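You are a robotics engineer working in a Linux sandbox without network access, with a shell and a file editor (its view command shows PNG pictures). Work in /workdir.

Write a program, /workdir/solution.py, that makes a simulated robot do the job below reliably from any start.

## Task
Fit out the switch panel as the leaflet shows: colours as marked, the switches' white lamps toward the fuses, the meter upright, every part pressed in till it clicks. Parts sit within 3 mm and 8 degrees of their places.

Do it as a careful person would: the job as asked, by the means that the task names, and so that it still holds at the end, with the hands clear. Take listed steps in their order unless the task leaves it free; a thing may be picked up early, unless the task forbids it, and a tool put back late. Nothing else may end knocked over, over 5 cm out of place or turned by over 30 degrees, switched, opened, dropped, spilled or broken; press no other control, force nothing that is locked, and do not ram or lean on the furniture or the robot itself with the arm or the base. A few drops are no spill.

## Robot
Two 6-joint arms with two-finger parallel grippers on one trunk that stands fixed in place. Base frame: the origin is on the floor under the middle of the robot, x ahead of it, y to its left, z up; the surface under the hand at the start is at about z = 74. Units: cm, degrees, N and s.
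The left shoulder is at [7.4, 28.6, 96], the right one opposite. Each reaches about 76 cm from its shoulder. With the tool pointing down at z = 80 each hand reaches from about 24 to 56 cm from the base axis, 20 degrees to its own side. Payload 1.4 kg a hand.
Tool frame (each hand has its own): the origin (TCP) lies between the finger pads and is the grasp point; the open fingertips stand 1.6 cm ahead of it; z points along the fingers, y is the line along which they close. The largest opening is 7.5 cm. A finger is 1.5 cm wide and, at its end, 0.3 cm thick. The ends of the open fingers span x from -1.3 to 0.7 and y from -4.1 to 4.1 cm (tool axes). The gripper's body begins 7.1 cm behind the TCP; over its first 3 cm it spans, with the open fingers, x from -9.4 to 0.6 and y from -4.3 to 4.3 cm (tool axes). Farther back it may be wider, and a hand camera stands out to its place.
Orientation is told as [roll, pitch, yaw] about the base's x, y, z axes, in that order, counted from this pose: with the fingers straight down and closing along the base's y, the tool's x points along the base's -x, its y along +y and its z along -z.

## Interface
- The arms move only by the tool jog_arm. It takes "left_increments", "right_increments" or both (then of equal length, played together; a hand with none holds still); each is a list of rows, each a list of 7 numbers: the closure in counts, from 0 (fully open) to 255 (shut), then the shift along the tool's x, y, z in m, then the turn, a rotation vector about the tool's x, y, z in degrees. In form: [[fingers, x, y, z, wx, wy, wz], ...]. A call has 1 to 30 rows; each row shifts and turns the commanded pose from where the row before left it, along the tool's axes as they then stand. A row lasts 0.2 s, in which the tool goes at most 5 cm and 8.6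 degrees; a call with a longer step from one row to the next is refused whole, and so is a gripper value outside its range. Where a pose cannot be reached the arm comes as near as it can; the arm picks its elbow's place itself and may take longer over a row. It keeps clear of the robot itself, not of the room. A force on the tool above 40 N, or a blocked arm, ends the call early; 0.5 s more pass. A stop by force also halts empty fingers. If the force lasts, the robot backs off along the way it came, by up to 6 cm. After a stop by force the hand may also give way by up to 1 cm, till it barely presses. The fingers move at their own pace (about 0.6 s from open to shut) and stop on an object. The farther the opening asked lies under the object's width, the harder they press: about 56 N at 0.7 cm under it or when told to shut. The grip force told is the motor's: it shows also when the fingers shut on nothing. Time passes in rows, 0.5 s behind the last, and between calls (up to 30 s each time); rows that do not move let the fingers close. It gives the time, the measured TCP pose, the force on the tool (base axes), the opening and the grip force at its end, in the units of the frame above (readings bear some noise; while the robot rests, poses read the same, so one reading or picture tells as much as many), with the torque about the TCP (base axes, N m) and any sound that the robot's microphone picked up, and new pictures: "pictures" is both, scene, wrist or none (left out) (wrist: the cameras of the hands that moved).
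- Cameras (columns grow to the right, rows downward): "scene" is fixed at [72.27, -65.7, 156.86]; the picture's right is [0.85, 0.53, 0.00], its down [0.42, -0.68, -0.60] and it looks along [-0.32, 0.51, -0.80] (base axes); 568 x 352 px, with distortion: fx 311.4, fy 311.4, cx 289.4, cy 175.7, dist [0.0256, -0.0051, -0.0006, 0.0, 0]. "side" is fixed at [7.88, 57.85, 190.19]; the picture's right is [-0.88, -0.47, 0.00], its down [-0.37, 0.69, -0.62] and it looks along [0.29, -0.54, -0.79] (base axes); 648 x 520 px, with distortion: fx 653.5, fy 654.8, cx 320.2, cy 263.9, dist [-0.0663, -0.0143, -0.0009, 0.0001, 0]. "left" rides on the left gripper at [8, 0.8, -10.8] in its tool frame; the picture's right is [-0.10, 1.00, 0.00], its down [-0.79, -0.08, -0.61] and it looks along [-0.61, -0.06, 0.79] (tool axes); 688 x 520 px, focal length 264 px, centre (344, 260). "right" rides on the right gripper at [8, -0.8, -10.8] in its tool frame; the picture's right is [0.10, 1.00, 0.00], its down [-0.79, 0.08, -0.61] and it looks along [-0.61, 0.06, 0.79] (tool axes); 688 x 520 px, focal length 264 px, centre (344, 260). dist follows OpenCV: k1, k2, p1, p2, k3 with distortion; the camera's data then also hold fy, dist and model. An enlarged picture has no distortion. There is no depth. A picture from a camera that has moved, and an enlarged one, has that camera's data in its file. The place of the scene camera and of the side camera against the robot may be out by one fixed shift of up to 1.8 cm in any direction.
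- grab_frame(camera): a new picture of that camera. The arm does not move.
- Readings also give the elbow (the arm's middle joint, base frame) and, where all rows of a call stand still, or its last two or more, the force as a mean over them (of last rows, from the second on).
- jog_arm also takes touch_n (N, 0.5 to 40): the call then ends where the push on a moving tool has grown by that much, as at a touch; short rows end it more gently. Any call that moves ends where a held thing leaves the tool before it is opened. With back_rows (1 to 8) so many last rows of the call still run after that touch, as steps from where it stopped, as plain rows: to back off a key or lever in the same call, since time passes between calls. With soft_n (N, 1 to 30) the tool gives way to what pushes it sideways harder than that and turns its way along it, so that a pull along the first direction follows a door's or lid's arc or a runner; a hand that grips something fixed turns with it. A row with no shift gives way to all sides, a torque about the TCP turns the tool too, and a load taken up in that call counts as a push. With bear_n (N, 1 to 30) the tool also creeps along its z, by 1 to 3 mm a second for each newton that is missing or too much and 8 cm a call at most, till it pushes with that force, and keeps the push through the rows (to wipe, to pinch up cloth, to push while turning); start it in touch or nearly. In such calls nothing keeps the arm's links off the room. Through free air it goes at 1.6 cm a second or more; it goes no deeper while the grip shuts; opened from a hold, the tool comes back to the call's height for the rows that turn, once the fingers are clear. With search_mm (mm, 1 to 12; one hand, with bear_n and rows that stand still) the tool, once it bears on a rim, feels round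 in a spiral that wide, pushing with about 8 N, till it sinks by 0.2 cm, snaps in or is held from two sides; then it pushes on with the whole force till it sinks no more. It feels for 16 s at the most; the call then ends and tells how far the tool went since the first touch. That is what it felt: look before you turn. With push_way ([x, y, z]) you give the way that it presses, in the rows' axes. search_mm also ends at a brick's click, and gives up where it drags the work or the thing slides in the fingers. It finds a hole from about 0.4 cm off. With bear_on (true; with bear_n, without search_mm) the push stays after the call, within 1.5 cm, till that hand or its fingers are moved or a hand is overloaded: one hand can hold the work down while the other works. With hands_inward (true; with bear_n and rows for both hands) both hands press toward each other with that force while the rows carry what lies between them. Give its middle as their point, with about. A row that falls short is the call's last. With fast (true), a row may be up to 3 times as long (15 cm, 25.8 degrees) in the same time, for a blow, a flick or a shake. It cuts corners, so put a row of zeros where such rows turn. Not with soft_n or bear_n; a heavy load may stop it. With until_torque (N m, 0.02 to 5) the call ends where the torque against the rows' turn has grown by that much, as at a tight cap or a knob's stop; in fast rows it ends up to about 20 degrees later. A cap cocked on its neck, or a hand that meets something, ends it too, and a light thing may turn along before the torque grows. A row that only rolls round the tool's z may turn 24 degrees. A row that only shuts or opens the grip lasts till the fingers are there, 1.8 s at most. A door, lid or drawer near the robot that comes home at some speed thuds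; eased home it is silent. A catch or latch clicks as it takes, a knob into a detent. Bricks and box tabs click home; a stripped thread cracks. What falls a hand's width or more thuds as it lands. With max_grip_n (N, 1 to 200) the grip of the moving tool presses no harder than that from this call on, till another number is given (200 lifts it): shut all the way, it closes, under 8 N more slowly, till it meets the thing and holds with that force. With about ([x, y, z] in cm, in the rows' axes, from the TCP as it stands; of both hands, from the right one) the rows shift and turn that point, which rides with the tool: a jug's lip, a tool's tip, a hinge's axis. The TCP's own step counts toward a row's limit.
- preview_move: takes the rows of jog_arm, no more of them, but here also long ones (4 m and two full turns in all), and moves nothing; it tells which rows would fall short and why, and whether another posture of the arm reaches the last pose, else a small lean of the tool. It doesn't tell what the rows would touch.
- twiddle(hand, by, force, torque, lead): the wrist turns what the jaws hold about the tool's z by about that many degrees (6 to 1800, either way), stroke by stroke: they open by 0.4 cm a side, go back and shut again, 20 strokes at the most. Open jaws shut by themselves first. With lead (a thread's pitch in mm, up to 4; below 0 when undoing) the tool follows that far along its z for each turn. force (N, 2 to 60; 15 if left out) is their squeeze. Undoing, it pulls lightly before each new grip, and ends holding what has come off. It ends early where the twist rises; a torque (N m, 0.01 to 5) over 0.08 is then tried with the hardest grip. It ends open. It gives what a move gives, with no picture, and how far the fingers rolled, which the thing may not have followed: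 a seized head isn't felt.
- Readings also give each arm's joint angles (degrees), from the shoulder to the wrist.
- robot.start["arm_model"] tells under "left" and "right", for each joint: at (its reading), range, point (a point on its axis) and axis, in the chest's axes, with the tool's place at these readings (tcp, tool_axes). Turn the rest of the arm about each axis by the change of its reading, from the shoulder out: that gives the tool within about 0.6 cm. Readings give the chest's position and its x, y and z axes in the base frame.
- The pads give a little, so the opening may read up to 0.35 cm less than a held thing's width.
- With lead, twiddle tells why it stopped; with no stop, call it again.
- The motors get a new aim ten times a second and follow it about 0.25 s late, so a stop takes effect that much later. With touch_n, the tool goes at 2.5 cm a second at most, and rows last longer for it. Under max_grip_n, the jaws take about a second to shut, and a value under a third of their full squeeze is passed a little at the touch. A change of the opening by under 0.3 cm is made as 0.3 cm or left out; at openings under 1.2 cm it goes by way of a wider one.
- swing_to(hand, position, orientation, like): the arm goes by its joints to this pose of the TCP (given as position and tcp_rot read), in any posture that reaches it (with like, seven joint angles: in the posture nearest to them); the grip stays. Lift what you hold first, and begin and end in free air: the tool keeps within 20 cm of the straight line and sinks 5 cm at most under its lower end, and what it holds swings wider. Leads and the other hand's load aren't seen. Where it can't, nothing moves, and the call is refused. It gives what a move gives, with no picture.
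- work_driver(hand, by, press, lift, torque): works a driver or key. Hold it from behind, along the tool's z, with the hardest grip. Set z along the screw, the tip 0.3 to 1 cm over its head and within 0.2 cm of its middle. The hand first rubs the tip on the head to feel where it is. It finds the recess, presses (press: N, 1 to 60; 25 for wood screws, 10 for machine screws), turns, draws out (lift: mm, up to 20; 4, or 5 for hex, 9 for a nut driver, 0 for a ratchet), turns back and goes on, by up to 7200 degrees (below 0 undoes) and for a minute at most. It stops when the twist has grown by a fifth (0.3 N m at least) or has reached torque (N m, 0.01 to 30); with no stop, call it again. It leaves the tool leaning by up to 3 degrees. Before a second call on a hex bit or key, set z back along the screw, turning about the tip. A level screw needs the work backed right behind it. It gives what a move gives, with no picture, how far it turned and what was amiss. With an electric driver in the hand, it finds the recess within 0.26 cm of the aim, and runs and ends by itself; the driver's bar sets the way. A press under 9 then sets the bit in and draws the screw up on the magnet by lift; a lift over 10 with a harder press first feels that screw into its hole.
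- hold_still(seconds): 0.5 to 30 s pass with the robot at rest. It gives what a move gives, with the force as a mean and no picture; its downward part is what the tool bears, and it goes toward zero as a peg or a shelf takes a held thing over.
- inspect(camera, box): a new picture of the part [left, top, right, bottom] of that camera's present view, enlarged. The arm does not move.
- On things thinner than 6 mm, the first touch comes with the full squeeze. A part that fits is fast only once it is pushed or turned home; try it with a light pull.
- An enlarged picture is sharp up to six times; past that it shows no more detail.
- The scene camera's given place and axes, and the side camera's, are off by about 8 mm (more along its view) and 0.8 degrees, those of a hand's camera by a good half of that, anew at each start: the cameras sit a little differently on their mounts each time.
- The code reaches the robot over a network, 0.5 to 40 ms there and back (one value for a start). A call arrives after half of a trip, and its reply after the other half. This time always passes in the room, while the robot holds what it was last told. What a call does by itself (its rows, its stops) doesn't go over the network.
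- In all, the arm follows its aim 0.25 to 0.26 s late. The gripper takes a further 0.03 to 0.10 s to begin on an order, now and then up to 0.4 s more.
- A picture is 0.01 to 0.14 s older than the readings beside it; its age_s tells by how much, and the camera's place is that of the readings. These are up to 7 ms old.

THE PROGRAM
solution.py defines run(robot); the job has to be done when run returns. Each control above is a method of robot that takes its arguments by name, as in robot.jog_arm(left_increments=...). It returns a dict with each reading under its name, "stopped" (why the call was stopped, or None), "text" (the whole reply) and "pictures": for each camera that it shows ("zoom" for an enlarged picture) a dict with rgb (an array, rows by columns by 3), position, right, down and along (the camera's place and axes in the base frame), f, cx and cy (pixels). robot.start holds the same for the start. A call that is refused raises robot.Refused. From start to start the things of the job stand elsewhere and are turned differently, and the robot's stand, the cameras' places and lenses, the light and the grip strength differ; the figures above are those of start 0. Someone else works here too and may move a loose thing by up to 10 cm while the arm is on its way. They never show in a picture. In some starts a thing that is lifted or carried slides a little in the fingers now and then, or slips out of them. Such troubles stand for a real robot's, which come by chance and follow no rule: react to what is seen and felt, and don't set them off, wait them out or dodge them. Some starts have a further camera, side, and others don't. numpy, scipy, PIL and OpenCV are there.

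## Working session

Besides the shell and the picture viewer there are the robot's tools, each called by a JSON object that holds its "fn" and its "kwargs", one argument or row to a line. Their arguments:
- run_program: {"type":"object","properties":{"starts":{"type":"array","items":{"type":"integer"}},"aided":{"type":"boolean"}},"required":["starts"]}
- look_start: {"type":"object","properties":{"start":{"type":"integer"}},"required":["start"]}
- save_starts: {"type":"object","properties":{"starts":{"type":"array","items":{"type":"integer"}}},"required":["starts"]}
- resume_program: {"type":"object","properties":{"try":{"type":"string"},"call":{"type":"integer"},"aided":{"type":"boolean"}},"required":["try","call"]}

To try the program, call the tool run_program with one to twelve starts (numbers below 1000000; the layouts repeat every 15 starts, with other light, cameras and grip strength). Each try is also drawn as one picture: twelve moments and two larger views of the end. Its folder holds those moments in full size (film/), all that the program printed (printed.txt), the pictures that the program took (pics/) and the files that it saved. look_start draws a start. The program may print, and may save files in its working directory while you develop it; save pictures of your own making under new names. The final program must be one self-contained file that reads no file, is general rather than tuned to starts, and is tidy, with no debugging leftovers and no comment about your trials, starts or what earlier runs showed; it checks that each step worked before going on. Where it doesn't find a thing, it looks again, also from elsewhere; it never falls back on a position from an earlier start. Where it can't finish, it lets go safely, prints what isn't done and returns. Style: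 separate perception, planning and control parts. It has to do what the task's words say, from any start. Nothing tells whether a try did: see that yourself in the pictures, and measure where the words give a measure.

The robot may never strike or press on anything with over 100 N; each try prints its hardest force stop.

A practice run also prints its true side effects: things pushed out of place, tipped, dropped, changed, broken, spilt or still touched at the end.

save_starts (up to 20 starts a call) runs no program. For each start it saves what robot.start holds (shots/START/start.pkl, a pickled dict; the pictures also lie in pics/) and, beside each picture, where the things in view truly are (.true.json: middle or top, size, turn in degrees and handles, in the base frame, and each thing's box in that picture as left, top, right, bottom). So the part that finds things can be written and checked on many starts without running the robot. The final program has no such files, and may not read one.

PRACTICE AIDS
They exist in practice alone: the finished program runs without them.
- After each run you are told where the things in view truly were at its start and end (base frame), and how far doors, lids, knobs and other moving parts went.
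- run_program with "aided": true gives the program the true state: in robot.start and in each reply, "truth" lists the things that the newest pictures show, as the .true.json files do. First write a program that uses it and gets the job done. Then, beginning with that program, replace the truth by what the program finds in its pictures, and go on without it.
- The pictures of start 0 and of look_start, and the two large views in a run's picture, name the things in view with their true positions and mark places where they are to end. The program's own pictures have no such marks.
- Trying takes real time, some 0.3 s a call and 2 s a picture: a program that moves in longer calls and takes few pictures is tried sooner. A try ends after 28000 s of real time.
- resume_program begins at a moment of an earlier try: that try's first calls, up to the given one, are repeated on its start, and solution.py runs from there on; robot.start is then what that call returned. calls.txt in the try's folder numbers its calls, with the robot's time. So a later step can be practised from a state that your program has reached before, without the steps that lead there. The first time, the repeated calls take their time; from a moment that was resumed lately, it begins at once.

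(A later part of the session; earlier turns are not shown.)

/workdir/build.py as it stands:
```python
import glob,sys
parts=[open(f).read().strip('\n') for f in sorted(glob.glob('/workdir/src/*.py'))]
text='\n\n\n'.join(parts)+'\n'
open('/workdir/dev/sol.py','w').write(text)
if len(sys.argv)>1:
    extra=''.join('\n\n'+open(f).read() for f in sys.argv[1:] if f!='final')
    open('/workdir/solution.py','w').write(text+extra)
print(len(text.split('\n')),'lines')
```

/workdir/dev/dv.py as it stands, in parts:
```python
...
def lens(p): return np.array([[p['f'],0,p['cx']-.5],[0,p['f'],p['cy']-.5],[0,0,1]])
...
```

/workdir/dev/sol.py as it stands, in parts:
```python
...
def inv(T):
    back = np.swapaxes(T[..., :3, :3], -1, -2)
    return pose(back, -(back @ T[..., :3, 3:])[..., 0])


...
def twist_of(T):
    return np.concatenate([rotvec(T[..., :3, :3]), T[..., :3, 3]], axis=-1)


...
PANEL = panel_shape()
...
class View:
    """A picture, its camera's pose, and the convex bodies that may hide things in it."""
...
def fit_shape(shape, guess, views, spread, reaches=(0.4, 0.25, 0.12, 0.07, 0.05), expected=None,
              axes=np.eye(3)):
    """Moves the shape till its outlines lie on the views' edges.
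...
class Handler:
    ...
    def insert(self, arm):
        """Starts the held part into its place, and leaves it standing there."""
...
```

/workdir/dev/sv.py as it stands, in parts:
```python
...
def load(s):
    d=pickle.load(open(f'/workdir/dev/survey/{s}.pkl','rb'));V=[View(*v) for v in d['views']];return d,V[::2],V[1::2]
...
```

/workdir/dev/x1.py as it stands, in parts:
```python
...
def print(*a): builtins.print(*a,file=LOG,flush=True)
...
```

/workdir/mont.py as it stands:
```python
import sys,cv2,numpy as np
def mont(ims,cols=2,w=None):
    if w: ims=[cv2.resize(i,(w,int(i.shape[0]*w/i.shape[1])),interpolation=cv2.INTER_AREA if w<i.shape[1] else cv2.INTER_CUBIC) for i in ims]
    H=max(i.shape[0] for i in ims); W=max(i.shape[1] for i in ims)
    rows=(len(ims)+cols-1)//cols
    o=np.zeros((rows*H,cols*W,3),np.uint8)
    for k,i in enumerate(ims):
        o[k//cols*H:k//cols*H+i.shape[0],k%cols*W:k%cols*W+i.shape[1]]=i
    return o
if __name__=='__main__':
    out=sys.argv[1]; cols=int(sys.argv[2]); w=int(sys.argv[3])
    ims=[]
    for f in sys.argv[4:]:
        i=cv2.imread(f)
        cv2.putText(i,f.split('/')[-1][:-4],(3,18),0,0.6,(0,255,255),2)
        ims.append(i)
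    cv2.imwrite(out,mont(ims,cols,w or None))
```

```bash
cd /workdir && cat src/g4_touches.py dev/spy.py dev/log.py dev/cache2.py dev/lg.sh dev/seg.sh dev/ed.py
```

```text
# =============================================================================================
# Planning: pressing and dragging with the shut fingers
# =============================================================================================

STIFFNESS = np.radians([80, 80, 80, 10, 10, 10.0])       # N m a degree, of each joint's motor
MOST_BEND, MOST_BEND_IN_ALL = 9.0, 11.8                 # degrees; more counts as a blocked arm


class Touch:
    """A hand, the point that its fingertips touch, and the tool's pose from there.

    A drag has a way to go; a press has the strength that the arm can keep up in this stance.
    """

    def __init__(self, hand, point, stance, opening=0.0, way=None, strength=None, cost=0.0):
        self.hand, self.point, self.stance, self.opening = hand, point, stance, opening
        self.way, self.strength, self.cost = way, strength, cost


def stances(count, steepest, rolled):
    """Random poses of the hand in which its fingertips bear on the origin; level unless rolled."""
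    yaws, leans, rolls = np.random.default_rng(0).uniform(0, [360, steepest, 360], (count, 3)).T
    rolls = rolls if rolled else 180 * (rolls > 180)
    R = (turn(EZ, yaws) @ turn(EY, leans) @ turn(EZ, rolls) @ pose(TOOL_DOWN))[:, :3, :3]
    weights = np.exp(-(R[:, 2] @ (FINGERTIP_CORNERS - TIP).T) / 0.06)
    lowest = weights @ FINGERTIP_CORNERS / weights.sum(axis=1, keepdims=True)
    return pose(R) @ shift(-lowest if rolled else -(lowest + TIP) / 2)


def torques(chain, q, point, force):
    """The joints' torques for a force with which the tool pushes at a point."""
    return np.asarray(force, float) @ jacobian(chain.frames(q), point)[..., 3:, :] / 100


def top_of(kind, T):
    """Where a finger from above meets the part, over the middle of its main body."""
    middle = apply(T, kind.solids[0].vertices.mean(axis=0))
    share = min(ray_entry(moved_planes(T, solid.planes), middle + 10 * EZ, middle[None])[0]
                for solid in kind.solids)
    return middle + 10 * (1 - share) * EZ


def gripping_stances(panel, bite):
    """Poses of the hand in which its jaws, closing along the panel, reach so far below the origin."""
    R = (pose(panel[:3, :3]) @ turn(EX, np.arange(-36, 43, 1.5))[:, None] @ turn(EZ, np.array([90, 270]))
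         @ pose(TOOL_DOWN)).reshape(-1, 4, 4) @ shift(bite / 2 * EZ - TIP)
    return shift(np.outer(-bite - apply(R, FINGERTIP_CORNERS)[..., 2].min(axis=1), EZ)) @ R


def pressing_touch(chains, scene, kind):
    """The way to press a part home in which the arm is strongest and least apt to slip, or None."""
    point, bodies = top_of(kind, scene.panel @ scene.fitted[kind]), scene.bodies(without=kind)
    if kind.bite:
        choices, opening = gripping_stances(scene.panel, kind.bite), np.ptp(kind.corners[:, 0]) + 2 * JAW_ROOM
    else:
        choices, opening = stances(4000, 42, rolled=False), kind.hollow
    along = np.abs(choices[:, :3, 0] @ scene.panel[:3, 0]) * (kind.plug[1] < 1.5)
    best, lowest = None, np.inf
    for chain in chains:
        q = chain.joints_for(shift(point) @ choices)
        bends = np.abs(torques(chain, q, point, -EZ)) / STIFFNESS
        strengths = np.minimum(MOST_BEND / bends.max(axis=1), MOST_BEND_IN_ALL / np.linalg.norm(bends, axis=1))
        costs = np.where(joint_margin(q) > 4, 150 / strengths + along ** 2, np.inf)
        kept = np.argsort(costs)[:300]
        costs = costs[kept] + sum(tool_costs(chain, bodies, shift(place) @ choices[kept], np.full(len(kept), opening), 4)
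                                  for place in (point + EZ, top_of(kind, scene.panel @ kind.seat))) / 2
        if costs.min() < lowest:
            k, lowest = kept[costs.argmin()], costs.min()
            best = Touch(chain.hand, point, choices[k], opening, strength=min(strengths[k], 30))
    return best


def dragging_touch(chains, scene, kind, doubts=()):
    """A way to drag a part over the table by its top toward where it can be gripped, or None."""
    start, bodies = scene.loose[kind], scene.bodies(without=kind)
    if foot_of(kind, start) > TABLE + 0.7:
        return None
    point, feet = top_of(kind, start), np.array([chain.base[:3, 3] for chain in chains])
    ways = np.array([[0, 0, 0]] + [length * rot(angle * EZ) @ EX for length in (2.5, 5, 8, 12, 17)
                                   for angle in range(0, 360, 15)])
    rim = np.c_[apply(start, kind.corners), np.zeros(len(kind.corners))]
    gaps = gap_to(bodies, carried(shift(np.linspace(0, ways, 20)), rim))
    ways = ways[np.all(gaps >= np.minimum(0.8, gaps[0] - 0.05), axis=0) & (point[0] + ways[:, 0] > min(point[0] - 1, 30))]
    grasps = AskewGrasps(kind, start, lambda tools: np.arange(len(tools)) < 1500)
    picks = np.concatenate([pick_costs(chain, bodies, kind, grasps, shift(ways) @ start) for chain in chains], axis=1)
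    distances = np.linalg.norm((point + ways)[:, None, :2] - feet[:, :2], axis=2).min(axis=1)
    costs = (np.minimum(np.sort(picks, axis=1)[:, :4].T, 9 + 0.2 * np.maximum(distances - 58, 0)).mean(axis=0)
             + 0.06 * np.linalg.norm(ways, axis=1))
    tippiness = 2 * (point[2] - TABLE) / np.sort(kind.shape.high - kind.shape.low)[1]
    choices, options, touches = stances(12000, 66, rolled=True), [], []
    for chain in chains:
        tools = shift(point) @ choices
        first = (tool_costs(chain, bodies, tools, np.zeros(len(tools)), margin=1)
                 + blind_costs(chain, bodies, tools, point) + doubt_costs(chain, kind, doubts, inv(start) @ tools))
        usable = np.argsort(first)[:min(np.isfinite(first).sum(), 600)]
        options.append((chain, usable[::len(usable) // 100 + 1], first))
    for k in np.argsort(costs):
        if costs[k] > costs[0] - 0.5 or touches and costs[k] + tippiness + 4 * CARRY_COST + 2 > touches[0].cost:
            break
        path = shift(point + np.linspace(0, ways[k], int(np.linalg.norm(ways[k]) / 2) + 2))
        for chain, usable, first in options:
            tools = (path[:, None] @ choices[usable]).reshape(-1, 4, 4)
            along = tool_costs(chain, bodies, tools, np.zeros(len(tools)), margin=1).reshape(len(path), -1)
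            risks = np.maximum(along.max(axis=0), first[usable])
            touches += [Touch(chain.hand, point, choices[n], way=ways[k], cost=risk + costs[k] + tippiness + 4 * CARRY_COST)
                        for n, risk in zip(usable, risks) if np.isfinite(risk)]
        touches = sorted(touches, key=lambda touch: touch.cost)[:1]
    return cheapest(touches)


def next_move(chains, scene, kind, doubts=(), staged=False):
    """The least risky carry or drag that takes a loose part on toward its place, or None."""
    best = next_transfer(chains, scene, kind, doubts, staged)
    for plan, least_cost in ((fetching_transfer, 4.5), (dragging_touch, 7.5)):
        if cost_of(best) > least_cost:
            best = cheapest([best, plan(chains, scene, kind, doubts)])
    return best


def neighbours(scene, kind):
    """The other loose parts that lie close to this one, the nearest first."""
    skin = np.c_[apply(scene.loose[kind], kind.skin), np.zeros(len(kind.skin))]
    gaps = {other: gap_to([Body(T, other.hull, other.corners)], skin, far=16)
            for other, T in scene.loose.items() if other is not kind}
    return sorted((other for other in gaps if gaps[other] < 16), key=gaps.get)


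def in_the_way(chains, scene, kind, cost):
    """A neighbour that is worth moving first, as the part is so costly to take; or None."""
    movable = [other for other in neighbours(scene, kind)[:3]
               if cost_of(next_move(chains, scene, other, staged=True)) < cost]
    for count in range(len(movable)):
        if cost_of(next_move(chains, scene.without(movable[:count + 1]), kind)) < cost - 2:
            return movable[count]
    return None


def shut_in(chains, scene, kind):
    """Whether a loose part lies so close to the panel that the parts before it would bar the way to it."""
    if kind not in scene.loose:
        return False
    x, y, _ = apply(inv(scene.panel) @ scene.loose[kind], kind.shape.centre)
    if abs(x) > 24 or y < -9:
        return False
    later = cost_of(next_move(chains, scene.by_turn_of(kind), kind))
    return later > 4.5 and later > cost_of(next_move(chains, scene, kind, staged=True)) + 1
import traceback,re
CAP=1250;SHOTS=[];T0=time.time();CLOCK=[0];KEEP=False;CALLS=[0];WAIT=[0]
def _draw(view,shape,T,txt):
    pts,n,px,sc,f=find_edges(shape,T,view,.06);im=np.ascontiguousarray(view.rgb[:,:,::-1]);u=view.project(apply(T,pts)) if len(pts) else []
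    for a,b,g in zip(u,px,f): cv2.circle(im,tuple(np.round(a*8).astype(int)),10,(0,255,0) if g and np.linalg.norm(a-b)<2 else (255,0,255),-1,cv2.LINE_AA,3)
    cv2.putText(im,txt,(3,500),0,.8,(0,255,255),2);n=len(SHOTS);SHOTS.append(txt);cv2.imwrite(f'f{n:03d}.jpg',im,[1,80]);return n
def _spy(name,viewarg,guess=None):
    f=globals()[name]
    def g(*a,**k):
        t=time.time();r=f(*a,**k);v=a[viewarg]
        if isinstance(r,Finding):
            d=twist_of(inv(a[guess])@r.pose) if guess else twist_of(inv(a[1]@r.kind.seat)@r.pose) if name[0] in 'ps' else np.r_[r.pose[2,:3],r.pose[:3,3]]
            n=_draw(v,r.kind.shape,r.pose,f'{name[:5]} {r.support:.2f} {r.share:.2f} {r.in_sight:.1f}');print(f'   f{n} {name[:5]} {r.kind.name} su{r.support:.2f} sh{r.share:.2f} in{r.in_sight:.1f}',d,'' if r.sure else 'UNSURE')
            if KEEP or not r.sure or r.share<.8: pickle.dump((name,r.kind.name,pack(v),[x for x in a if isinstance(x,np.ndarray)]),open(f'f{n:03d}.pkl','wb'))
        elif name=='near_panel':
            n=_draw(v,PANEL,a[0] if r is None else r,'panel');print(f'   f{n} panel','UNSURE' if r is None else twist_of(inv(a[0])@r))
            if r is None: pickle.dump((name,None,pack(v),[a[0]]),open(f'f{n:03d}.pkl','wb'))
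        else:
            n=len(SHOTS);SHOTS.append(0);cv2.imwrite(f'f{n:03d}.jpg',v.rgb[:,:,::-1],[1,80]);print(f'   f{n} {name} none',[k.name for k in a[0]],a[2])
            pickle.dump((name,[k.name for k in a[0]],pack(v),a[2:]),open(f'f{n:03d}.pkl','wb'))
        return r
    globals()[name]=g
_spy('track',2,1);_spy('held_finding',2,1);_spy('plugged_finding',2);_spy('stuck_finding',2);_spy('near_panel',1);_spy('recognise',1)
def stamp(): return f'[{CLOCK[0]:.0f}s c{CALLS[0]} r{time.time()-T0:.0f} p{time.process_time():.0f}]'
def _wrap(cls,name,info=lambda *a:'',after=None):
    f=getattr(cls,name)
    def g(self,*a,**k):
        if info: print(stamp(),name,info(self,*a))
        r=f(self,*a,**k)
        if after: print('   ->',after(self,r,*a))
        return r
    setattr(cls,name,g)
class Counted:
    def __init__(s,r): s._r=r
    def __getattr__(s,n):
        f=getattr(s._r,n)
        if n in('start','Refused'): return f
        def g(**k):
            if CALLS[0]>CAP: raise KeyboardInterrupt
            r=f(**k);CALLS[0]+=1;CLOCK[0]=r.get('time',CLOCK[0])
            x=[l[:150] for l in r['text'].split('\n') if l and not l.startswith(('left_','right_','chest','time','stops so')) and 'joints allow a turn' not in l]
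            if x and (n=='jog_arm' or 'snap' in r['text']): print('   TEXT',x)
            return r
        return g
def state(J):
    sc=J.scene;nm=lambda d:{k.name:v for k,v in d.items()}
    return dict(panel=sc.panel,loose=nm(sc.loose),fitted=nm(sc.fitted),lost=nm(sc.lost),others=[sc.others.get(LEAFLET),sc.others.get(WOODEN_BLOCK)],surveyed=sc.surveyed,done=[k.name for k in J.done],active=J.lookout.active and J.lookout.active.hand,
        arms={h:dict(errors=a.chain.errors,wood=a.wood,closure=a.closure,aim=a.aim,given=a.chain.given_mount,foot=a.chain.foot,grip=a.grip and (a.grip.kind.name,a.grip.pose,a.grip.width,a.grip.opening)) for h,a in J.arms.items()})
STATES={}
_att=Job.attempt
def _attempt(J,step,*a):
    STATES[CALLS[0]]=state(J);pickle.dump(STATES,open('states.pkl','wb'))
    def logged(*a):
        try: step(*a)
        except Exception as e:
            if not isinstance(e,Setback): print('EXCEPTION',traceback.format_exc())
            raise
    print(stamp(),'STEP',step.__name__,*[getattr(x,'name',x) for x in a])
    return _att(J,logged,*a)
Job.attempt=_attempt
_wrap(Job,'carry',lambda s,k,t:f'{k.name} {t.purpose} c{t.cost:.1f} {t.hand} w{t.width:.2f} lean{tilt_of(t.start@t.grasp):.0f}>{tilt_of(t.goal@t.grasp):.0f} at{t.start[:2,3]} to{t.goal[:2,3]} tip{apply(t.grasp,TIP)}')
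_wrap(Job,'fit',None,lambda s,r,k:f'RESULT {k.name} done={k in s.done} proud={s.scene.fitted[k][2,3]-k.seat[2,3] if k in s.scene.fitted else 9:.2f} panel{s.scene.panel[:2,3]} {heading(s.scene.panel[:3,0]):.1f}')
_wrap(Handler,'pick',None,lambda s,r,a,k,t:f'picked open{a.opening:.2f} vs plan {twist_of(a.grip.pose@t.grasp)}')
_wrap(Handler,'put_down');_wrap(Handler,'insert');_wrap(Handler,'drag',lambda s,k,t:f'{k.name} c{t.cost:.1f} {t.hand} {t.point} {t.way} lean{tilt_of(t.stance):.0f}')
_wrap(Handler,'enter',None,lambda s,r,a,m,w:f'enter {w.way[:2]} depth{r:.2f} rel{twist_of(inv(m)@a.tool@a.grip.pose)} lean{tilt_of(a.tool):.0f}')
_wrap(Lookout,'seek',lambda s,k,*a:f'{len(k)} {a}',lambda s,r,k,*a:f'missing {[x.name for x in k if x not in s.scene.loose]}')
_wrap(Lookout,'seek_panel');_wrap(Lookout,'survey_furniture',after=lambda s,r:[T[:2,3] for T in s.scene.others.values()])
PUSH=[]
_pt=Arm.pushing_tool
def _pt2(s,F,p):
    r=_pt(s,F,p);PUSH.append(f'{np.linalg.norm(F):.0f}:{apply(r,TIP)[2]:.2f}');return r
Arm.pushing_tool=_pt2
_bd=Arm.bear_down
def _bd2(s,t,p,tr):
    PUSH.clear();c=s.clicks
    try: _bd(s,t,p,tr)
    finally: print(f'   press {s.hand} lean{tilt_of(t.stance):.0f} str{t.strength:.0f} top{p[2]:.2f} travel{tr:.2f} clicks{s.clicks-c}',*PUSH)
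Arm.bear_down=_bd2
_re=Arm.reach
def _re2(s,T,**k):
    _re(s,T,**k);m=apply(s.tool,TIP)-apply(T,TIP)
    if np.linalg.norm(m)>.2: print('   reach miss',m)
Arm.reach=_re2
_cal=calibrate;LASTCAL=[]
def calibrate(sightings,panel):
    r=_cal(sightings,panel);LASTCAL[:]=sightings
    if len(sightings)==20: pickle.dump([(s.chain.hand,s.q,s.in_camera,s.whitening) for s in sightings]+[{s.chain.hand:(s.chain.foot,s.chain.given_mount,s.chain.fingertips,s.chain.errors) for s in sightings},r],open('sightings.pkl','wb'));print('   calib miss',np.array([s.miss(r) for s in sightings]),r[:2,3])
    return r
_run=run
def run(robot):
    try: _run(Counted(robot))
    except KeyboardInterrupt: print('CAPPED')
    finally: print(stamp(),'END')
import pickle,time,builtins
np.set_printoptions(precision=2,suppress=True,linewidth=190)
LOG=open('log.txt','w')
def print(*a): builtins.print(*a,file=LOG,flush=True)
def pack(v): return (v.rgb,v.lens,v.camera,v.wood,v.blinds)
import os
KINDS={k.name:k for k in PARTS}
def start_number(robot):
    for s in range(15):
        st=pickle.load(open(f'/workdir/shots/{s}/start.pkl','rb'))
        if np.allclose(st['right_position'],robot.start['right_position'],atol=.05) and np.allclose(st['left_position'],robot.start['left_position'],atol=.05): return s
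def restore(J,st,resumed=False):
    sc=J.scene;nm=lambda d:{KINDS[k]:v for k,v in d.items()}
    sc.panel,sc.loose,sc.fitted,sc.lost,sc.surveyed=st['panel'],nm(st['loose']),nm(st['fitted']),nm(st['lost']),True
    sc.others={s:T for s,T in zip((LEAFLET,WOODEN_BLOCK),st['others']) if T is not None}
    J.done={KINDS[k] for k in st['done']}
    for h,a in J.arms.items():
        d=st['arms'][h];a.chain.given_mount,a.chain.foot=d['given'],d['foot'];a.chain.set_errors(np.r_[d['errors'],np.zeros(len(a.chain.SPREAD)-len(d['errors']))]);a.wood=d['wood']
        if resumed:
            a.closure,a.aim=d['closure'],d['aim'];a.note(a.robot.start)
            if d['grip']: a.grip=Grip(KINDS[d['grip'][0]],*d['grip'][1:])
        else: a.reset_aim();a.move([PARKED[h]],settle=False)
    if resumed and st['active']: J.lookout.active=J.arms[st['active']]
_survey=Job.survey
def _quick(J):
    s=start_number(J.arms['left'].robot);f=f'/workdir/dev/states/{s}.pkl'
    if os.path.exists(f): print('cached',s);restore(J,pickle.load(open(f,'rb')))
    else: _survey(J)
Job.survey=_quick
#!/bin/bash
# usage: dev/lg.sh run_dir [from-regex]
grep -v "^   TEXT \[\"\(left\|right\) joints allow a turn about the tool's z of: [^']*\"\(, 'stops so far: [^']*'\)\?\] None" runs/$1/log.txt | cut -c1-${W:-200} | sed -n "/${2:-.}/,\$p"
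#!/bin/bash
# usage: seg.sh run from-regex to-regex
awk -v a="$2" -v b="$3" '$0~a{p=1} p{print} p&&$0~b{exit}' runs/$1/log.txt | cut -c1-${W:-170}
def sub(f,a,b):
    f='/workdir/src/'+f+'.py' if '/' not in f else f
    s=open(f).read();assert s.count(a)==1,(f,s.count(a),a);open(f,'w').write(s.replace(a,b))
def between(f,a,b,new):
    f='/workdir/src/'+f+'.py' if '/' not in f else f
    s=open(f).read();i=s.index(a);j=s.index(b,i) if b else len(s);open(f,'w').write(s[:i]+new+s[j:])
```

```bash
cd /workdir && grep -n "outlet" runs/027_start17/log.txt | head -40; dev/seg.sh 027_start17 "STEP push_home power outlet" "Setback" ; python3 mont.py v/m.png 2 600 runs/027_start17/f187.jpg runs/027_start17/f188.jpg runs/027_start17/f189.jpg runs/027_start17/f190.jpg
```

```text
14:   f7 recog power outlet su0.83 sh0.98 in1.0 [  0.    -0.     1.    48.05 -39.09  73.89] 
326:[1936s c767 r3084 p207] STEP advance power outlet
327:   f179 track power outlet su0.78 sh0.99 in1.0 [-0.02 -0.05  0.05  0.04 -0.26 -0.09] 
328:[1941s c769 r3092 p209] carry power outlet fit c0.0 right w3.60 lean3>3 at[ 48.09 -39.35] to[ 46.   -26.17] tip[ 0.  -0.6  1.5]
329:   f180 track power outlet su0.78 sh0.99 in1.0 [-0.23 -0.21 -1.92 -0.01 -0.04 -0.07] 
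330:   f181 track power outlet su0.76 sh1.00 in1.0 [-0.25 -0.16  0.41 -0.05  0.1  -0.01] 
331:   f182 held_ power outlet su0.74 sh1.00 in0.9 [-0.2   0.06  0.01 -0.01  0.   -0.01] 
334:   f183 held_ power outlet su0.78 sh0.88 in0.9 [-0.2   0.16 -0.04 -0.01 -0.02  0.02] 
337:[1997s c792 r3212 p211] STEP push_home power outlet
340:   f187 plugg power outlet su0.77 sh0.92 in0.9 [0.46 0.9  0.28 0.01 0.06 1.15] 
348:[2021s c804 r3242 p212] STEP push_home power outlet
351:   f194 plugg power outlet su0.85 sh0.93 in0.9 [ 0.2   1.01 -0.02  0.04  0.03  1.13] 
359:[2048s c817 r3273 p214] STEP push_home power outlet
361:   f200 plugg power outlet su0.85 sh0.95 in0.9 [ 0.26  1.02 -0.1   0.04  0.03  1.12] 
369:[2076s c829 r3304 p215] STEP push_home power outlet
371:   f206 plugg power outlet su0.85 sh0.93 in0.9 [ 0.4   1.19 -0.05  0.04  0.04  1.11] 
379:[2103s c841 r3333 p217] STEP push_home power outlet
381:   f212 plugg power outlet su0.85 sh0.92 in0.9 [ 0.33  1.2  -0.03  0.03  0.04  1.12] 
389:[2131s c853 r3361 p219] STEP push_home power outlet
391:   f218 plugg power outlet su0.85 sh0.92 in0.9 [ 0.37  1.11 -0.05  0.04  0.04  1.12] 
399:   -> RESULT power outlet done=False proud=1.12 panel[ 48.08 -15.64] -90.5
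442:Not done: power outlet
[1997s c792 r3212 p211] STEP push_home power outlet
   f185 panel UNSURE
   f186 panel [ 0.1  -0.05  0.02 -0.06  0.04 -0.07]
   f187 plugg power outlet su0.77 sh0.92 in0.9 [0.46 0.9  0.28 0.01 0.06 1.15] 
   f188 panel UNSURE
   f189 panel UNSURE
[2007s c799 r3227 p212] seek_panel 
   f190 panel [ 0.17 -0.01 -0.06  0.03 -0.01 -0.08]
Setback: the panel is not where it was
```

View /workdir/v/m.png

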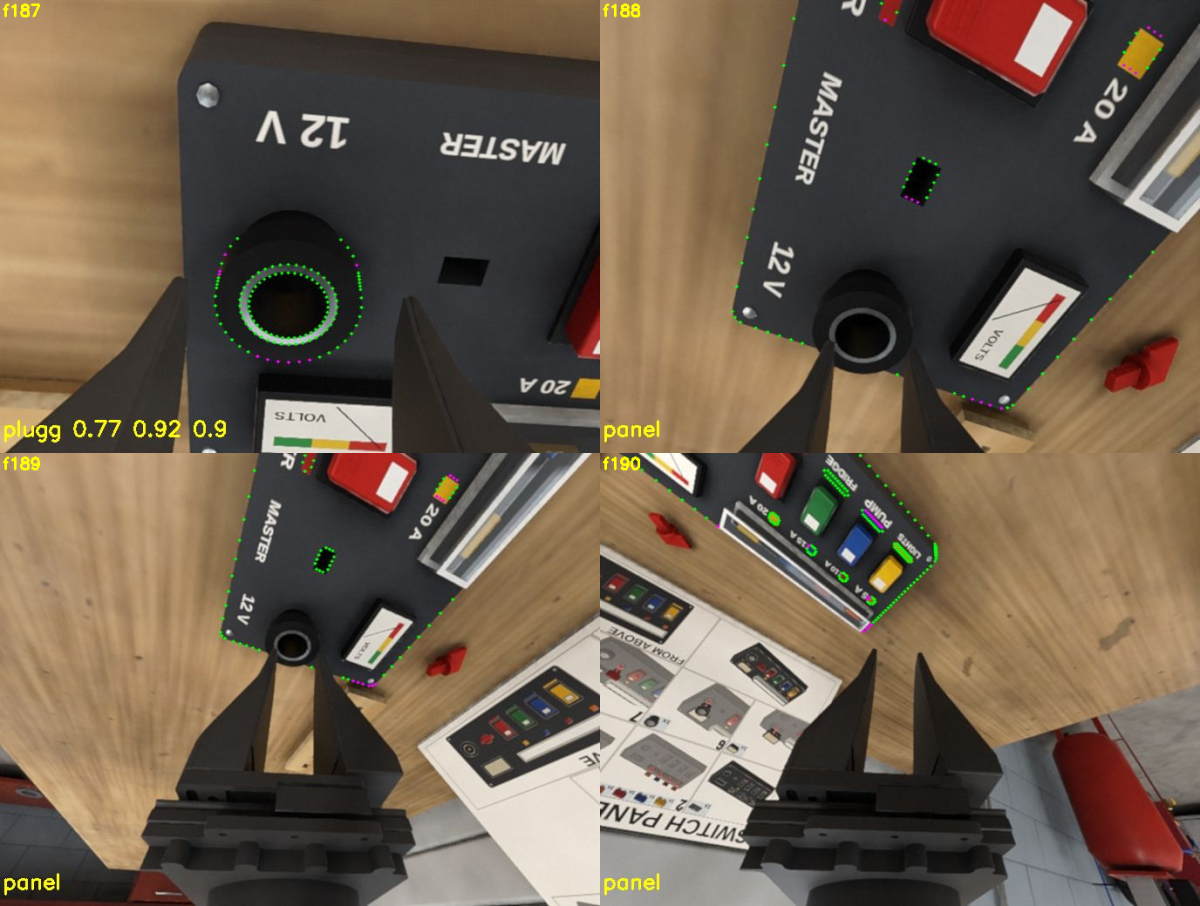

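```bash
cd /workdir && cat > dev/u2.py <<'EOF'
import glob,pickle,sys,re
sys.path.insert(0,'/workdir/dev')
from sol import *
np.set_printoptions(precision=2,suppress=True,linewidth=190)
for d in sorted(glob.glob('/workdir/runs/027_start*')):
    log=open(d+'/log.txt').read().split('\n');step='';seen={}
    for l in log:
        if 'STEP' in l: step=l.split('STEP')[1]
        m=re.match(r'\s+f(\d+) panel UNSURE',l)
        if m:
            seen[step]=seen.get(step,0)+1
            if seen[step]>3: continue
            name,_,v,(P,)=pickle.load(open(f'{d}/f{int(m[1]):03d}.pkl','rb'));v=View(*v);o=[]
            for reaches in ((0.25, 0.12, 0.07), (1.5, 1, 0.7, 0.4, 0.25, 0.12, 0.07)):
                f=fit_shape(PANEL,P,[v],[0.6,0.6,4,1.5,1.5,0.15],reaches);t=twist_of(inv(P)@f.pose)
                o.append(f'sh{f.share:.2f} n{f.count:3d} {t[2:5]}')
            print(d[-2:],m[1],step[:24].ljust(24),f'f{v.lens[0,0]:.0f}',*o)
EOF
python3 build.py >/dev/null; python3 dev/u2.py
```

```text
16 229  push_home volt meter    f611 sh1.00 n 75 [-0.04  0.02  0.02] sh1.00 n 75 [-0.04  0.02  0.02]
16 239  push_home power outlet  f746 sh1.00 n 64 [ 0.05 -0.05  0.01] sh1.00 n 64 [ 0.05 -0.05  0.01]
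16 254  advance master key      f355 sh0.87 n 62 [-0.08  0.04 -0.08] sh0.87 n 62 [-0.09  0.04 -0.08]
16 255  advance master key      f264 sh0.89 n 65 [-0.11  0.04 -0.08] sh0.90 n 67 [-0.2   0.04 -0.07]
16 258  advance master key      f377 sh0.93 n 69 [ 0.23 -0.07 -0.16] sh0.93 n 69 [ 0.23 -0.07 -0.16]
16 260  push_home master key    f497 sh0.84 n 32 [ 0.03  0.06 -0.14] sh0.80 n 54 [ 0.14  0.04 -0.24]
17 175  push_home volt meter    f576 sh1.00 n 78 [-0.11 -0.03 -0.03] sh1.00 n 78 [-0.1  -0.03 -0.03]
17 185  push_home power outlet  f715 sh1.00 n 66 [-0.02 -0.04  0.03] sh1.00 n 66 [-0.02 -0.04  0.03]
17 188  push_home power outlet  f478 sh0.94 n 65 [-0.17  0.06  0.04] sh0.94 n 65 [-0.17  0.06  0.04]
17 189  push_home power outlet  f264 sh0.91 n 67 [-0.15  0.07  0.04] sh0.91 n 67 [-0.15  0.07  0.04]
17 234  advance master key      f334 sh1.00 n 65 [ 0.23 -0.03 -0.03] sh1.00 n 65 [ 0.23 -0.03 -0.03]
17 235  advance master key      f264 sh0.91 n 79 [ 0.2  -0.03 -0.01] sh0.90 n 78 [ 0.22 -0.03 -0.02]
17 238  advance master key      f332 sh1.00 n 65 [0.07 0.03 0.02] sh1.00 n 65 [0.07 0.03 0.02]
17 244  push_home master key    f462 sh0.75 n 36 [-0.53  0.11 -0.24] sh0.76 n 37 [-0.17  0.06 -0.19]
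18 271  push_home power outlet  f726 sh1.00 n 69 [-0.04  0.02  0.  ] sh1.00 n 69 [-0.04  0.02  0.  ]
18 274  push_home power outlet  f488 sh1.00 n 64 [-0.03 -0.03  0.01] sh1.00 n 64 [-0.03 -0.03  0.01]
18 275  push_home power outlet  f264 sh0.94 n 68 [-0.   -0.03  0.02] sh0.93 n 68 [-0.   -0.03  0.02]
18 313  advance master key      f339 sh1.00 n 42 [ 0.53 -0.18 -0.03] sh1.00 n 42 [ 0.53 -0.18 -0.03]
18 314  advance master key      f264 sh0.98 n 41 [ 0.54 -0.18 -0.04] sh0.98 n 41 [ 0.53 -0.18 -0.04]
18 317  advance master key      f346 sh1.00 n 43 [ 0.16 -0.04 -0.16] sh1.00 n 43 [ 0.16 -0.04 -0.16]
20 216  push_home power outlet  f741 sh1.00 n 63 [-0.01 -0.03 -0.02] sh1.00 n 63 [-0.01 -0.03 -0.02]
20 230  advance master key      f372 sh0.93 n 73 [-0.38  0.08 -0.01] sh0.97 n 73 [-0.91  0.1   0.02]
20 232  push_home master key    f516 sh0.94 n 33 [0.99 0.07 0.05] sh0.82 n 34 [ 0.38 -0.07 -0.09]
20 233  push_home master key    f264 sh0.57 n100 [ 0.05 -0.21 -0.28] sh0.62 n136 [ 0.15 -0.3  -0.42]
21 37  push_home red fuse      f825 sh1.00 n 22 [-0.05  0.   -0.03] sh1.00 n 22 [-0.04  0.   -0.03]
21 38  push_home red fuse      f264 sh0.71 n 38 [-0.11 -0.11 -0.03] sh0.71 n 38 [-0.11 -0.11 -0.03]
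21 198  push_home power outlet  f773 sh1.00 n 67 [0.   0.01 0.02] sh1.00 n 67 [0.   0.01 0.02]
21 207  advance master key      f399 sh0.96 n 71 [-0.26  0.   -0.01] sh0.96 n 71 [-0.26  0.   -0.01]
21 217  advance master key      f382 sh0.93 n 74 [-0.52  0.1   0.07] sh0.93 n 74 [-0.52  0.1   0.07]
21 233  advance master key      f332 sh0.94 n 53 [ 0.05 -0.05 -0.01] sh0.94 n 53 [ 0.05 -0.05 -0.01]
22 188  push_home power outlet  f707 sh1.00 n 68 [ 0.02 -0.06 -0.01] sh1.00 n 68 [ 0.02 -0.06 -0.01]
22 191  push_home power outlet  f462 sh0.97 n 65 [-0.06  0.03  0.03] sh0.97 n 65 [-0.05  0.03  0.03]
22 192  push_home power outlet  f264 sh0.92 n 65 [-0.06  0.03  0.03] sh0.92 n 65 [-0.06  0.03  0.03]
22 235  advance master key      f330 sh1.00 n 66 [-0.02  0.01 -0.03] sh1.00 n 66 [-0.02  0.01 -0.03]
22 236  advance master key      f264 sh0.99 n 73 [ 0.04  0.01 -0.03] sh1.00 n 72 [ 0.04  0.01 -0.03]
22 239  advance master key      f341 sh1.00 n 68 [-0.18 -0.01 -0.02] sh1.00 n 68 [-0.18 -0.01 -0.02]
22 245  push_home master key    f470 sh0.97 n 34 [ 0.36 -0.04 -0.11] sh0.93 n 40 [ 1.1  -0.11 -0.11]
23 195  push_home power outlet  f757 sh1.00 n 65 [-0.14  0.04  0.07] sh1.00 n 65 [-0.14  0.04  0.07]
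23 198  push_home power outlet  f531 sh0.90 n 63 [ 0.04 -0.05 -0.04] sh0.90 n 63 [ 0.03 -0.05 -0.04]
23 199  push_home power outlet  f264 sh0.92 n 78 [ 0.06 -0.05 -0.04] sh0.92 n 78 [ 0.06 -0.05 -0.04]
23 242  advance master key      f355 sh0.99 n 68 [ 0.04  0.   -0.  ] sh0.99 n 68 [ 0.04  0.   -0.  ]
23 244  push_home master key    f506 sh0.70 n 43 [ 0.33 -0.19 -0.28] sh0.53 n 38 [ 0.17 -0.28 -0.25]
23 245  push_home master key    f264 sh0.46 n115 [ 0.77 -0.24 -0.39] sh0.46 n119 [ 0.53 -0.22 -0.35]
24 211  push_home power outlet  f757 sh1.00 n 67 [-0.02  0.08 -0.01] sh1.00 n 67 [-0.02  0.08 -0.01]
24 214  push_home power outlet  f517 sh1.00 n 63 [-0.09 -0.03  0.01] sh1.00 n 63 [-0.09 -0.03  0.01]
24 215  push_home power outlet  f264 sh1.00 n 74 [-0.09 -0.03  0.01] sh1.00 n 74 [-0.09 -0.03  0.01]
24 259  advance master key      f366 sh1.00 n 66 [-0.07  0.12  0.  ] sh1.00 n 66 [-0.07  0.12  0.  ]
24 261  push_home master key    f513 sh0.94 n 32 [0.04 0.03 0.13] sh0.97 n 31 [-0.23 -0.03  0.05]
25 226  push_home power outlet  f698 sh1.00 n 68 [ 0.06 -0.08 -0.03] sh1.00 n 68 [ 0.06 -0.08 -0.03]
25 229  push_home power outlet  f465 sh0.97 n 65 [-0.15  0.04  0.06] sh0.97 n 64 [-0.15  0.04  0.06]
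25 230  push_home power outlet  f264 sh0.94 n 67 [-0.15  0.04  0.06] sh0.94 n 67 [-0.15  0.04  0.06]
25 268  advance master key      f318 sh1.00 n 65 [ 0.01 -0.01 -0.03] sh0.95 n 66 [ 1.18 -0.03 -0.29]
25 269  advance master key      f264 sh1.00 n 67 [-0.11 -0.   -0.01] sh1.00 n 67 [-0.09 -0.01 -0.02]
25 272  advance master key      f326 sh1.00 n 66 [-0.03 -0.04 -0.02] sh1.00 n 66 [-0.02 -0.04 -0.02]
25 322  push_home master key    f566 sh0.73 n 73 [-0.51  0.19 -0.67] sh0.70 n 33 [-0.58  0.04  0.02]
26 189  push_home power outlet  f789 sh1.00 n 68 [ 0.16 -0.09 -0.02] sh1.00 n 68 [ 0.16 -0.09 -0.02]
26 203  advance master key      f361 sh0.98 n 66 [ 0.29 -0.07 -0.12] sh0.98 n 66 [ 0.29 -0.07 -0.12]
26 204  advance master key      f264 sh0.97 n 70 [ 0.36 -0.07 -0.12] sh0.97 n 70 [ 0.36 -0.07 -0.12]
26 207  advance master key      f368 sh0.99 n 67 [ 0.14 -0.07 -0.14] sh0.99 n 67 [ 0.14 -0.07 -0.14]
26 209  push_home master key    f506 sh0.77 n 22 [ 0.27 -0.03  0.25] sh0.68 n 28 [ 0.17 -0.1  -0.06]
27 223  push_home power outlet  f709 sh1.00 n 68 [-0.14  0.13  0.04] sh1.00 n 68 [-0.14  0.13  0.04]
27 238  advance master key      f324 sh0.96 n 68 [ 0.16 -0.1  -0.08] sh0.94 n 69 [ 0.17 -0.1  -0.09]
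27 239  advance master key      f264 sh0.96 n 68 [ 0.27 -0.1  -0.11] sh0.96 n 68 [ 0.27 -0.1  -0.11]
27 242  advance master key      f325 sh0.96 n 70 [-0.06  0.03  0.1 ] sh0.96 n 69 [-0.02  0.03  0.1 ]
```

```bash
cd /workdir && for s in 18 21; do echo == $s; dev/seg.sh 027_start$s "STEP advance master key" "END" | grep -v "panel UNSURE\|seek_panel" | head -60; done
```

```text
== 18
[3035s c1208 r4421 p325] STEP advance master key
   f308 track master key su0.05 sh0.94 in1.0 [0.05 0.3  0.27 0.11 0.04 0.57] 
[3040s c1210 r4427 p327] carry master key fit c0.4 left w2.95 lean35>75 at[34.38  0.8 ] to[ 47.19 -16.29] tip[0.   0.   3.46]
   f309 track master key su0.81 sh0.97 in1.0 [ 0.16 -0.41 -0.27 -0.06  0.12 -0.06] 
   f310 track master key su0.83 sh1.00 in1.0 [ 0.14 -0.01 -0.2  -0.02  0.1  -0.05] 
   f311 held_ master key su0.85 sh0.97 in1.0 [ 0.58 -0.09  0.3   0.03  0.05 -0.  ] 
   -> picked open2.90 vs plan [-0.26 -0.66 -0.16 -0.05 -0.03  0.21]
[3066s c1221 r4456 p328] insert 
   f312 held_ master key su0.62 sh0.94 in1.0 [ 0.95 -0.17  1.35 -0.   -0.04 -0.03] 
   f315 panel [ 0.04 -0.04  0.2  -0.08  0.06 -0.03]
   f316 held_ master key su0.67 sh0.96 in1.0 [ 0.35 -0.12  1.03  0.    0.01 -0.  ] 
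   f319 panel [ 0.08  0.04 -0.06  0.01 -0.05 -0.03]
   f320 held_ master key su0.69 sh0.93 in1.0 [ 0.52 -0.04  0.5   0.    0.02 -0.  ] 
   f323 panel [ 0.1   0.06  0.08 -0.05  0.06 -0.05]
CAPPED
[3126s c1251 r4554 p329] END
== 21
[2126s c846 r3348 p191] STEP advance master key
   f202 track master key su0.74 sh0.96 in1.0 [ 0.7   0.25  0.1  -0.04  0.07  0.03] 
[2132s c848 r3360 p196] carry master key fit c0.0 right w2.95 lean38>72 at[ 36.09 -44.91] to[ 45.24 -20.39] tip[0.   0.   2.84]
   f203 track master key su0.83 sh1.00 in1.0 [ 0.03 -0.14  0.14 -0.02  0.14 -0.01] 
   f204 track master key su0.82 sh0.99 in1.0 [ 0.15 -0.07  0.08  0.    0.02  0.02] 
   f205 held_ master key su0.86 sh1.00 in0.9 [ 1.54  0.11 -0.32 -0.02  0.09 -0.  ] 
   -> picked open2.90 vs plan [ 0.27 -1.63  0.2  -0.01  0.02  0.03]
[2159s c859 r3391 p197] insert 
   f206 held_ master key su0.59 sh1.00 in0.9 [-6.01 -0.03 -0.21 -0.   -0.21  0.06] 
   f208 panel [-0.02 -0.12  0.25 -0.02 -0.05 -0.05]
Setback: the master key sits badly in the hand
   f209 held_ master key su0.58 sh1.00 in0.9 [ 1.4   0.15 -0.1   0.01  0.02 -0.03] 
[2175s c867 r3416 p198] put_down 
   f210 held_ master key su0.84 sh1.00 in0.9 [ 3.72  0.16 -0.39 -0.02  0.15 -0.02] 
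   f211 panel [-0.07 -0.02 -0.41 -0.02  0.19  0.01]
[2201s c877 r3452 p198] STEP advance master key
   f212 track master key su0.81 sh1.00 in1.0 [ 0.23  0.39  0.4  -0.02  0.12  0.01] 
[2209s c879 r3460 p200] carry master key fit c0.9 right w2.95 lean38>72 at[ 32.14 -28.62] to[ 45.22 -20.38] tip[0.   0.   2.84]
   f213 track master key su0.82 sh1.00 in1.0 [ 0.1  -0.1  -0.03  0.03  0.12  0.08] 
   f214 track master key su0.81 sh0.99 in1.0 [ 0.13 -0.02  0.06  0.01  0.01  0.  ] 
   f215 held_ master key su0.83 sh1.00 in0.9 [ 0.31  0.11 -1.2  -0.02  0.04  0.01] 
   -> picked open2.90 vs plan [ 1.11 -0.5   0.48 -0.02  0.04  0.02]
[2232s c890 r3486 p201] insert 
   f216 held_ master key su0.55 sh1.00 in0.9 [-6.41 -0.39  0.21  0.02 -0.26  0.06] 
   f218 panel [-0.01 -0.1  -0.33  0.09  0.05 -0.05]
Setback: the master key sits badly in the hand
   f219 held_ master key su0.61 sh0.97 in0.9 [-0.15 -0.22  0.69  0.01 -0.    0.  ] 
[2247s c898 r3509 p202] put_down 
   f220 held_ master key su0.85 sh0.98 in0.9 [ 6.11  0.27 -0.29 -0.01  0.24 -0.04] 
   f221 panel [-0.03 -0.06  0.03 -0.19  0.13  0.02]
[2276s c909 r3545 p202] STEP advance master key
   f222 track master key su0.75 sh1.00 in1.0 [-0.22  0.4  -0.4  -0.01  0.02 -0.02] 
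[2282s c911 r3554 p205] carry master key turn c0.9 right w1.20 lean1>1 at[ 31.44 -25.56] to[30.56 -0.05] tip[0.   0.74 0.64]
   f223 track master key su0.75 sh1.00 in1.0 [ 0.98 -0.   -0.02 -0.07  0.16  0.15] 
   f224 track master key su0.70 sh0.95 in1.0 [ 1.19  0.01 -0.07 -0.04  0.07  0.11] 
   f225 track master key su0.70 sh0.97 in1.0 [ 1.25  0.03 -0.03  0.02  0.08  0.04] 
   f226 held_ master key su0.33 sh0.00 in0.4 [ 3.42  0.03  0.05 -0.   -0.25  0.19] UNSURE
   -> picked open1.10 vs plan [-0.   -0.14 -0.   -0.07 -0.    0.07]
[2312s c925 r3587 p206] put_down 
   f227 held_ master key su0.81 sh0.00 in0.4 [ 3.34  0.02  0.05 -0.   -0.26  0.19] UNSURE
[2334s c933 r3617 p207] STEP advance master key
   f228 track master key su0.74 sh0.98 in1.0 [ 0.41 -1.25 -0.83  0.06 -0.23  0.66] 
[2334s c934 r3619 p208] carry master key fit c0.0 left w2.95 lean38>72 at[31.24  0.47] to[ 45.24 -20.46] tip[0.   0.   2.84]
   f229 track master key su0.82 sh1.00 in1.0 [ 0.07 -0.25 -0.15  0.09  0.21 -0.12] 
   f230 track master key su0.81 sh1.00 in1.0 [ 0.08 -0.04 -0.01  0.   -0.    0.05] 
   f231 held_ master key su0.85 sh1.00 in0.9 [ 0.04  0.16 -0.19  0.    0.   -0.  ] 
   -> picked open2.90 vs plan [ 0.13  0.    0.22 -0.09 -0.01  0.  ]
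[2367s c948 r3653 p209] insert 
   f232 held_ master key su0.46 sh0.88 in0.9 [-5.07  0.14 -0.3  -0.   -0.18  0.04] 
   f235 panel [ 0.29  0.27  0.04  0.05  0.08 -0.13]
   f236 held_ master key su0.49 sh0.85 in0.9 [ 1.35 -0.08 -0.11  0.   -0.01 -0.04] 
   f239 panel [ 0.29  0.26  0.01 -0.06  0.   -0.13]
   f240 held_ master key su0.50 sh0.81 in0.9 [-3.69 -0.05  0.09  0.   -0.19  0.02] 
   f243 panel [ 0.25  0.24 -0.01  0.02 -0.03 -0.18]
   f244 held_ master key su0.18 sh0.78 in0.9 [ 3.58  0.21 -0.19 -0.01  0.17 -0.01] 
   f247 panel [ 0.22  0.29 -0.06  0.02 -0.03 -0.19]
Setback: the master key does not find its way in
   f248 held_ master key su0.84 sh1.00 in0.9 [ 3.3  -0.27  0.2   0.01  0.26  0.03] 
[2435s c982 r3771 p212] put_down 
   f249 held_ master key su0.85 sh1.00 in0.9 [-0.31  0.07  0.04 -0.01 -0.01  0.  ] 
```

```bash
cd /workdir && R=runs/027_start21; python3 mont.py v/m.png 3 560 $R/f205.jpg $R/f206.jpg $R/f207.jpg $R/f215.jpg $R/f216.jpg $R/f220.jpg
```

```text
(no output)
```

View /workdir/v/m.png

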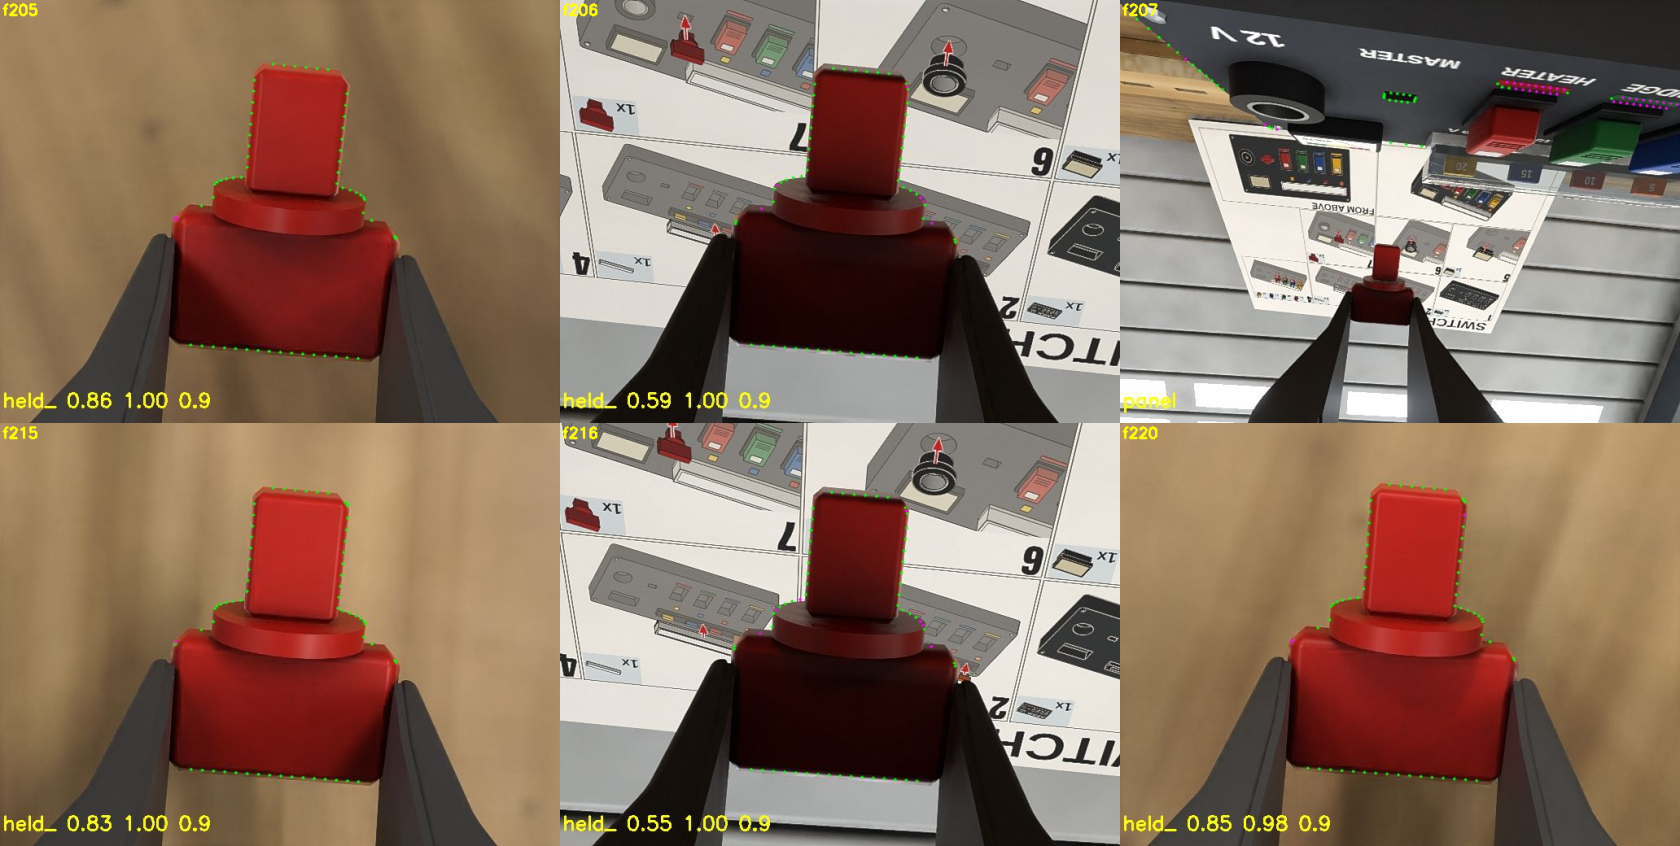

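```bash
cd /workdir && python3 mont.py v/m.png 3 520 runs/027_start23/f244.jpg runs/027_start23/f245.jpg runs/027_start25/f322.jpg runs/027_start16/f260.jpg runs/027_start21/f037.jpg runs/027_start21/f038.jpg; grep -h "RESULT master key" runs/027_start*/log.txt; grep -h -A3 "enter" runs/027_start{16,17,20,22,23,24,25,26}/log.txt | grep "enter.*lean7" 
```

```text
   -> RESULT master key done=True proud=0.00 panel[ 49.06 -10.08] -90.4
   -> RESULT master key done=True proud=0.00 panel[ 48.04 -15.53] -90.3
   -> RESULT master key done=True proud=0.00 panel[47.33  9.78] -89.9
   -> RESULT master key done=True proud=0.00 panel[48.29 -5.28] -90.4
   -> RESULT master key done=True proud=0.00 panel[ 48.44 -15.08] -89.9
   -> RESULT master key done=True proud=0.00 panel[ 49.   -15.49] -90.3
   -> RESULT master key done=True proud=0.00 panel[ 48.34 -14.94] -90.0
   -> RESULT master key done=True proud=0.00 panel[ 47.71 -10.26] -90.1
   -> enter [-1.  1.] depth0.41 rel[-2.8  -0.74 -0.27  0.04  0.51 -0.5 ] lean71
   -> enter [-1.  1.] depth0.67 rel[-4.11  0.44 -0.61  0.14 -0.05 -0.75] lean70
```

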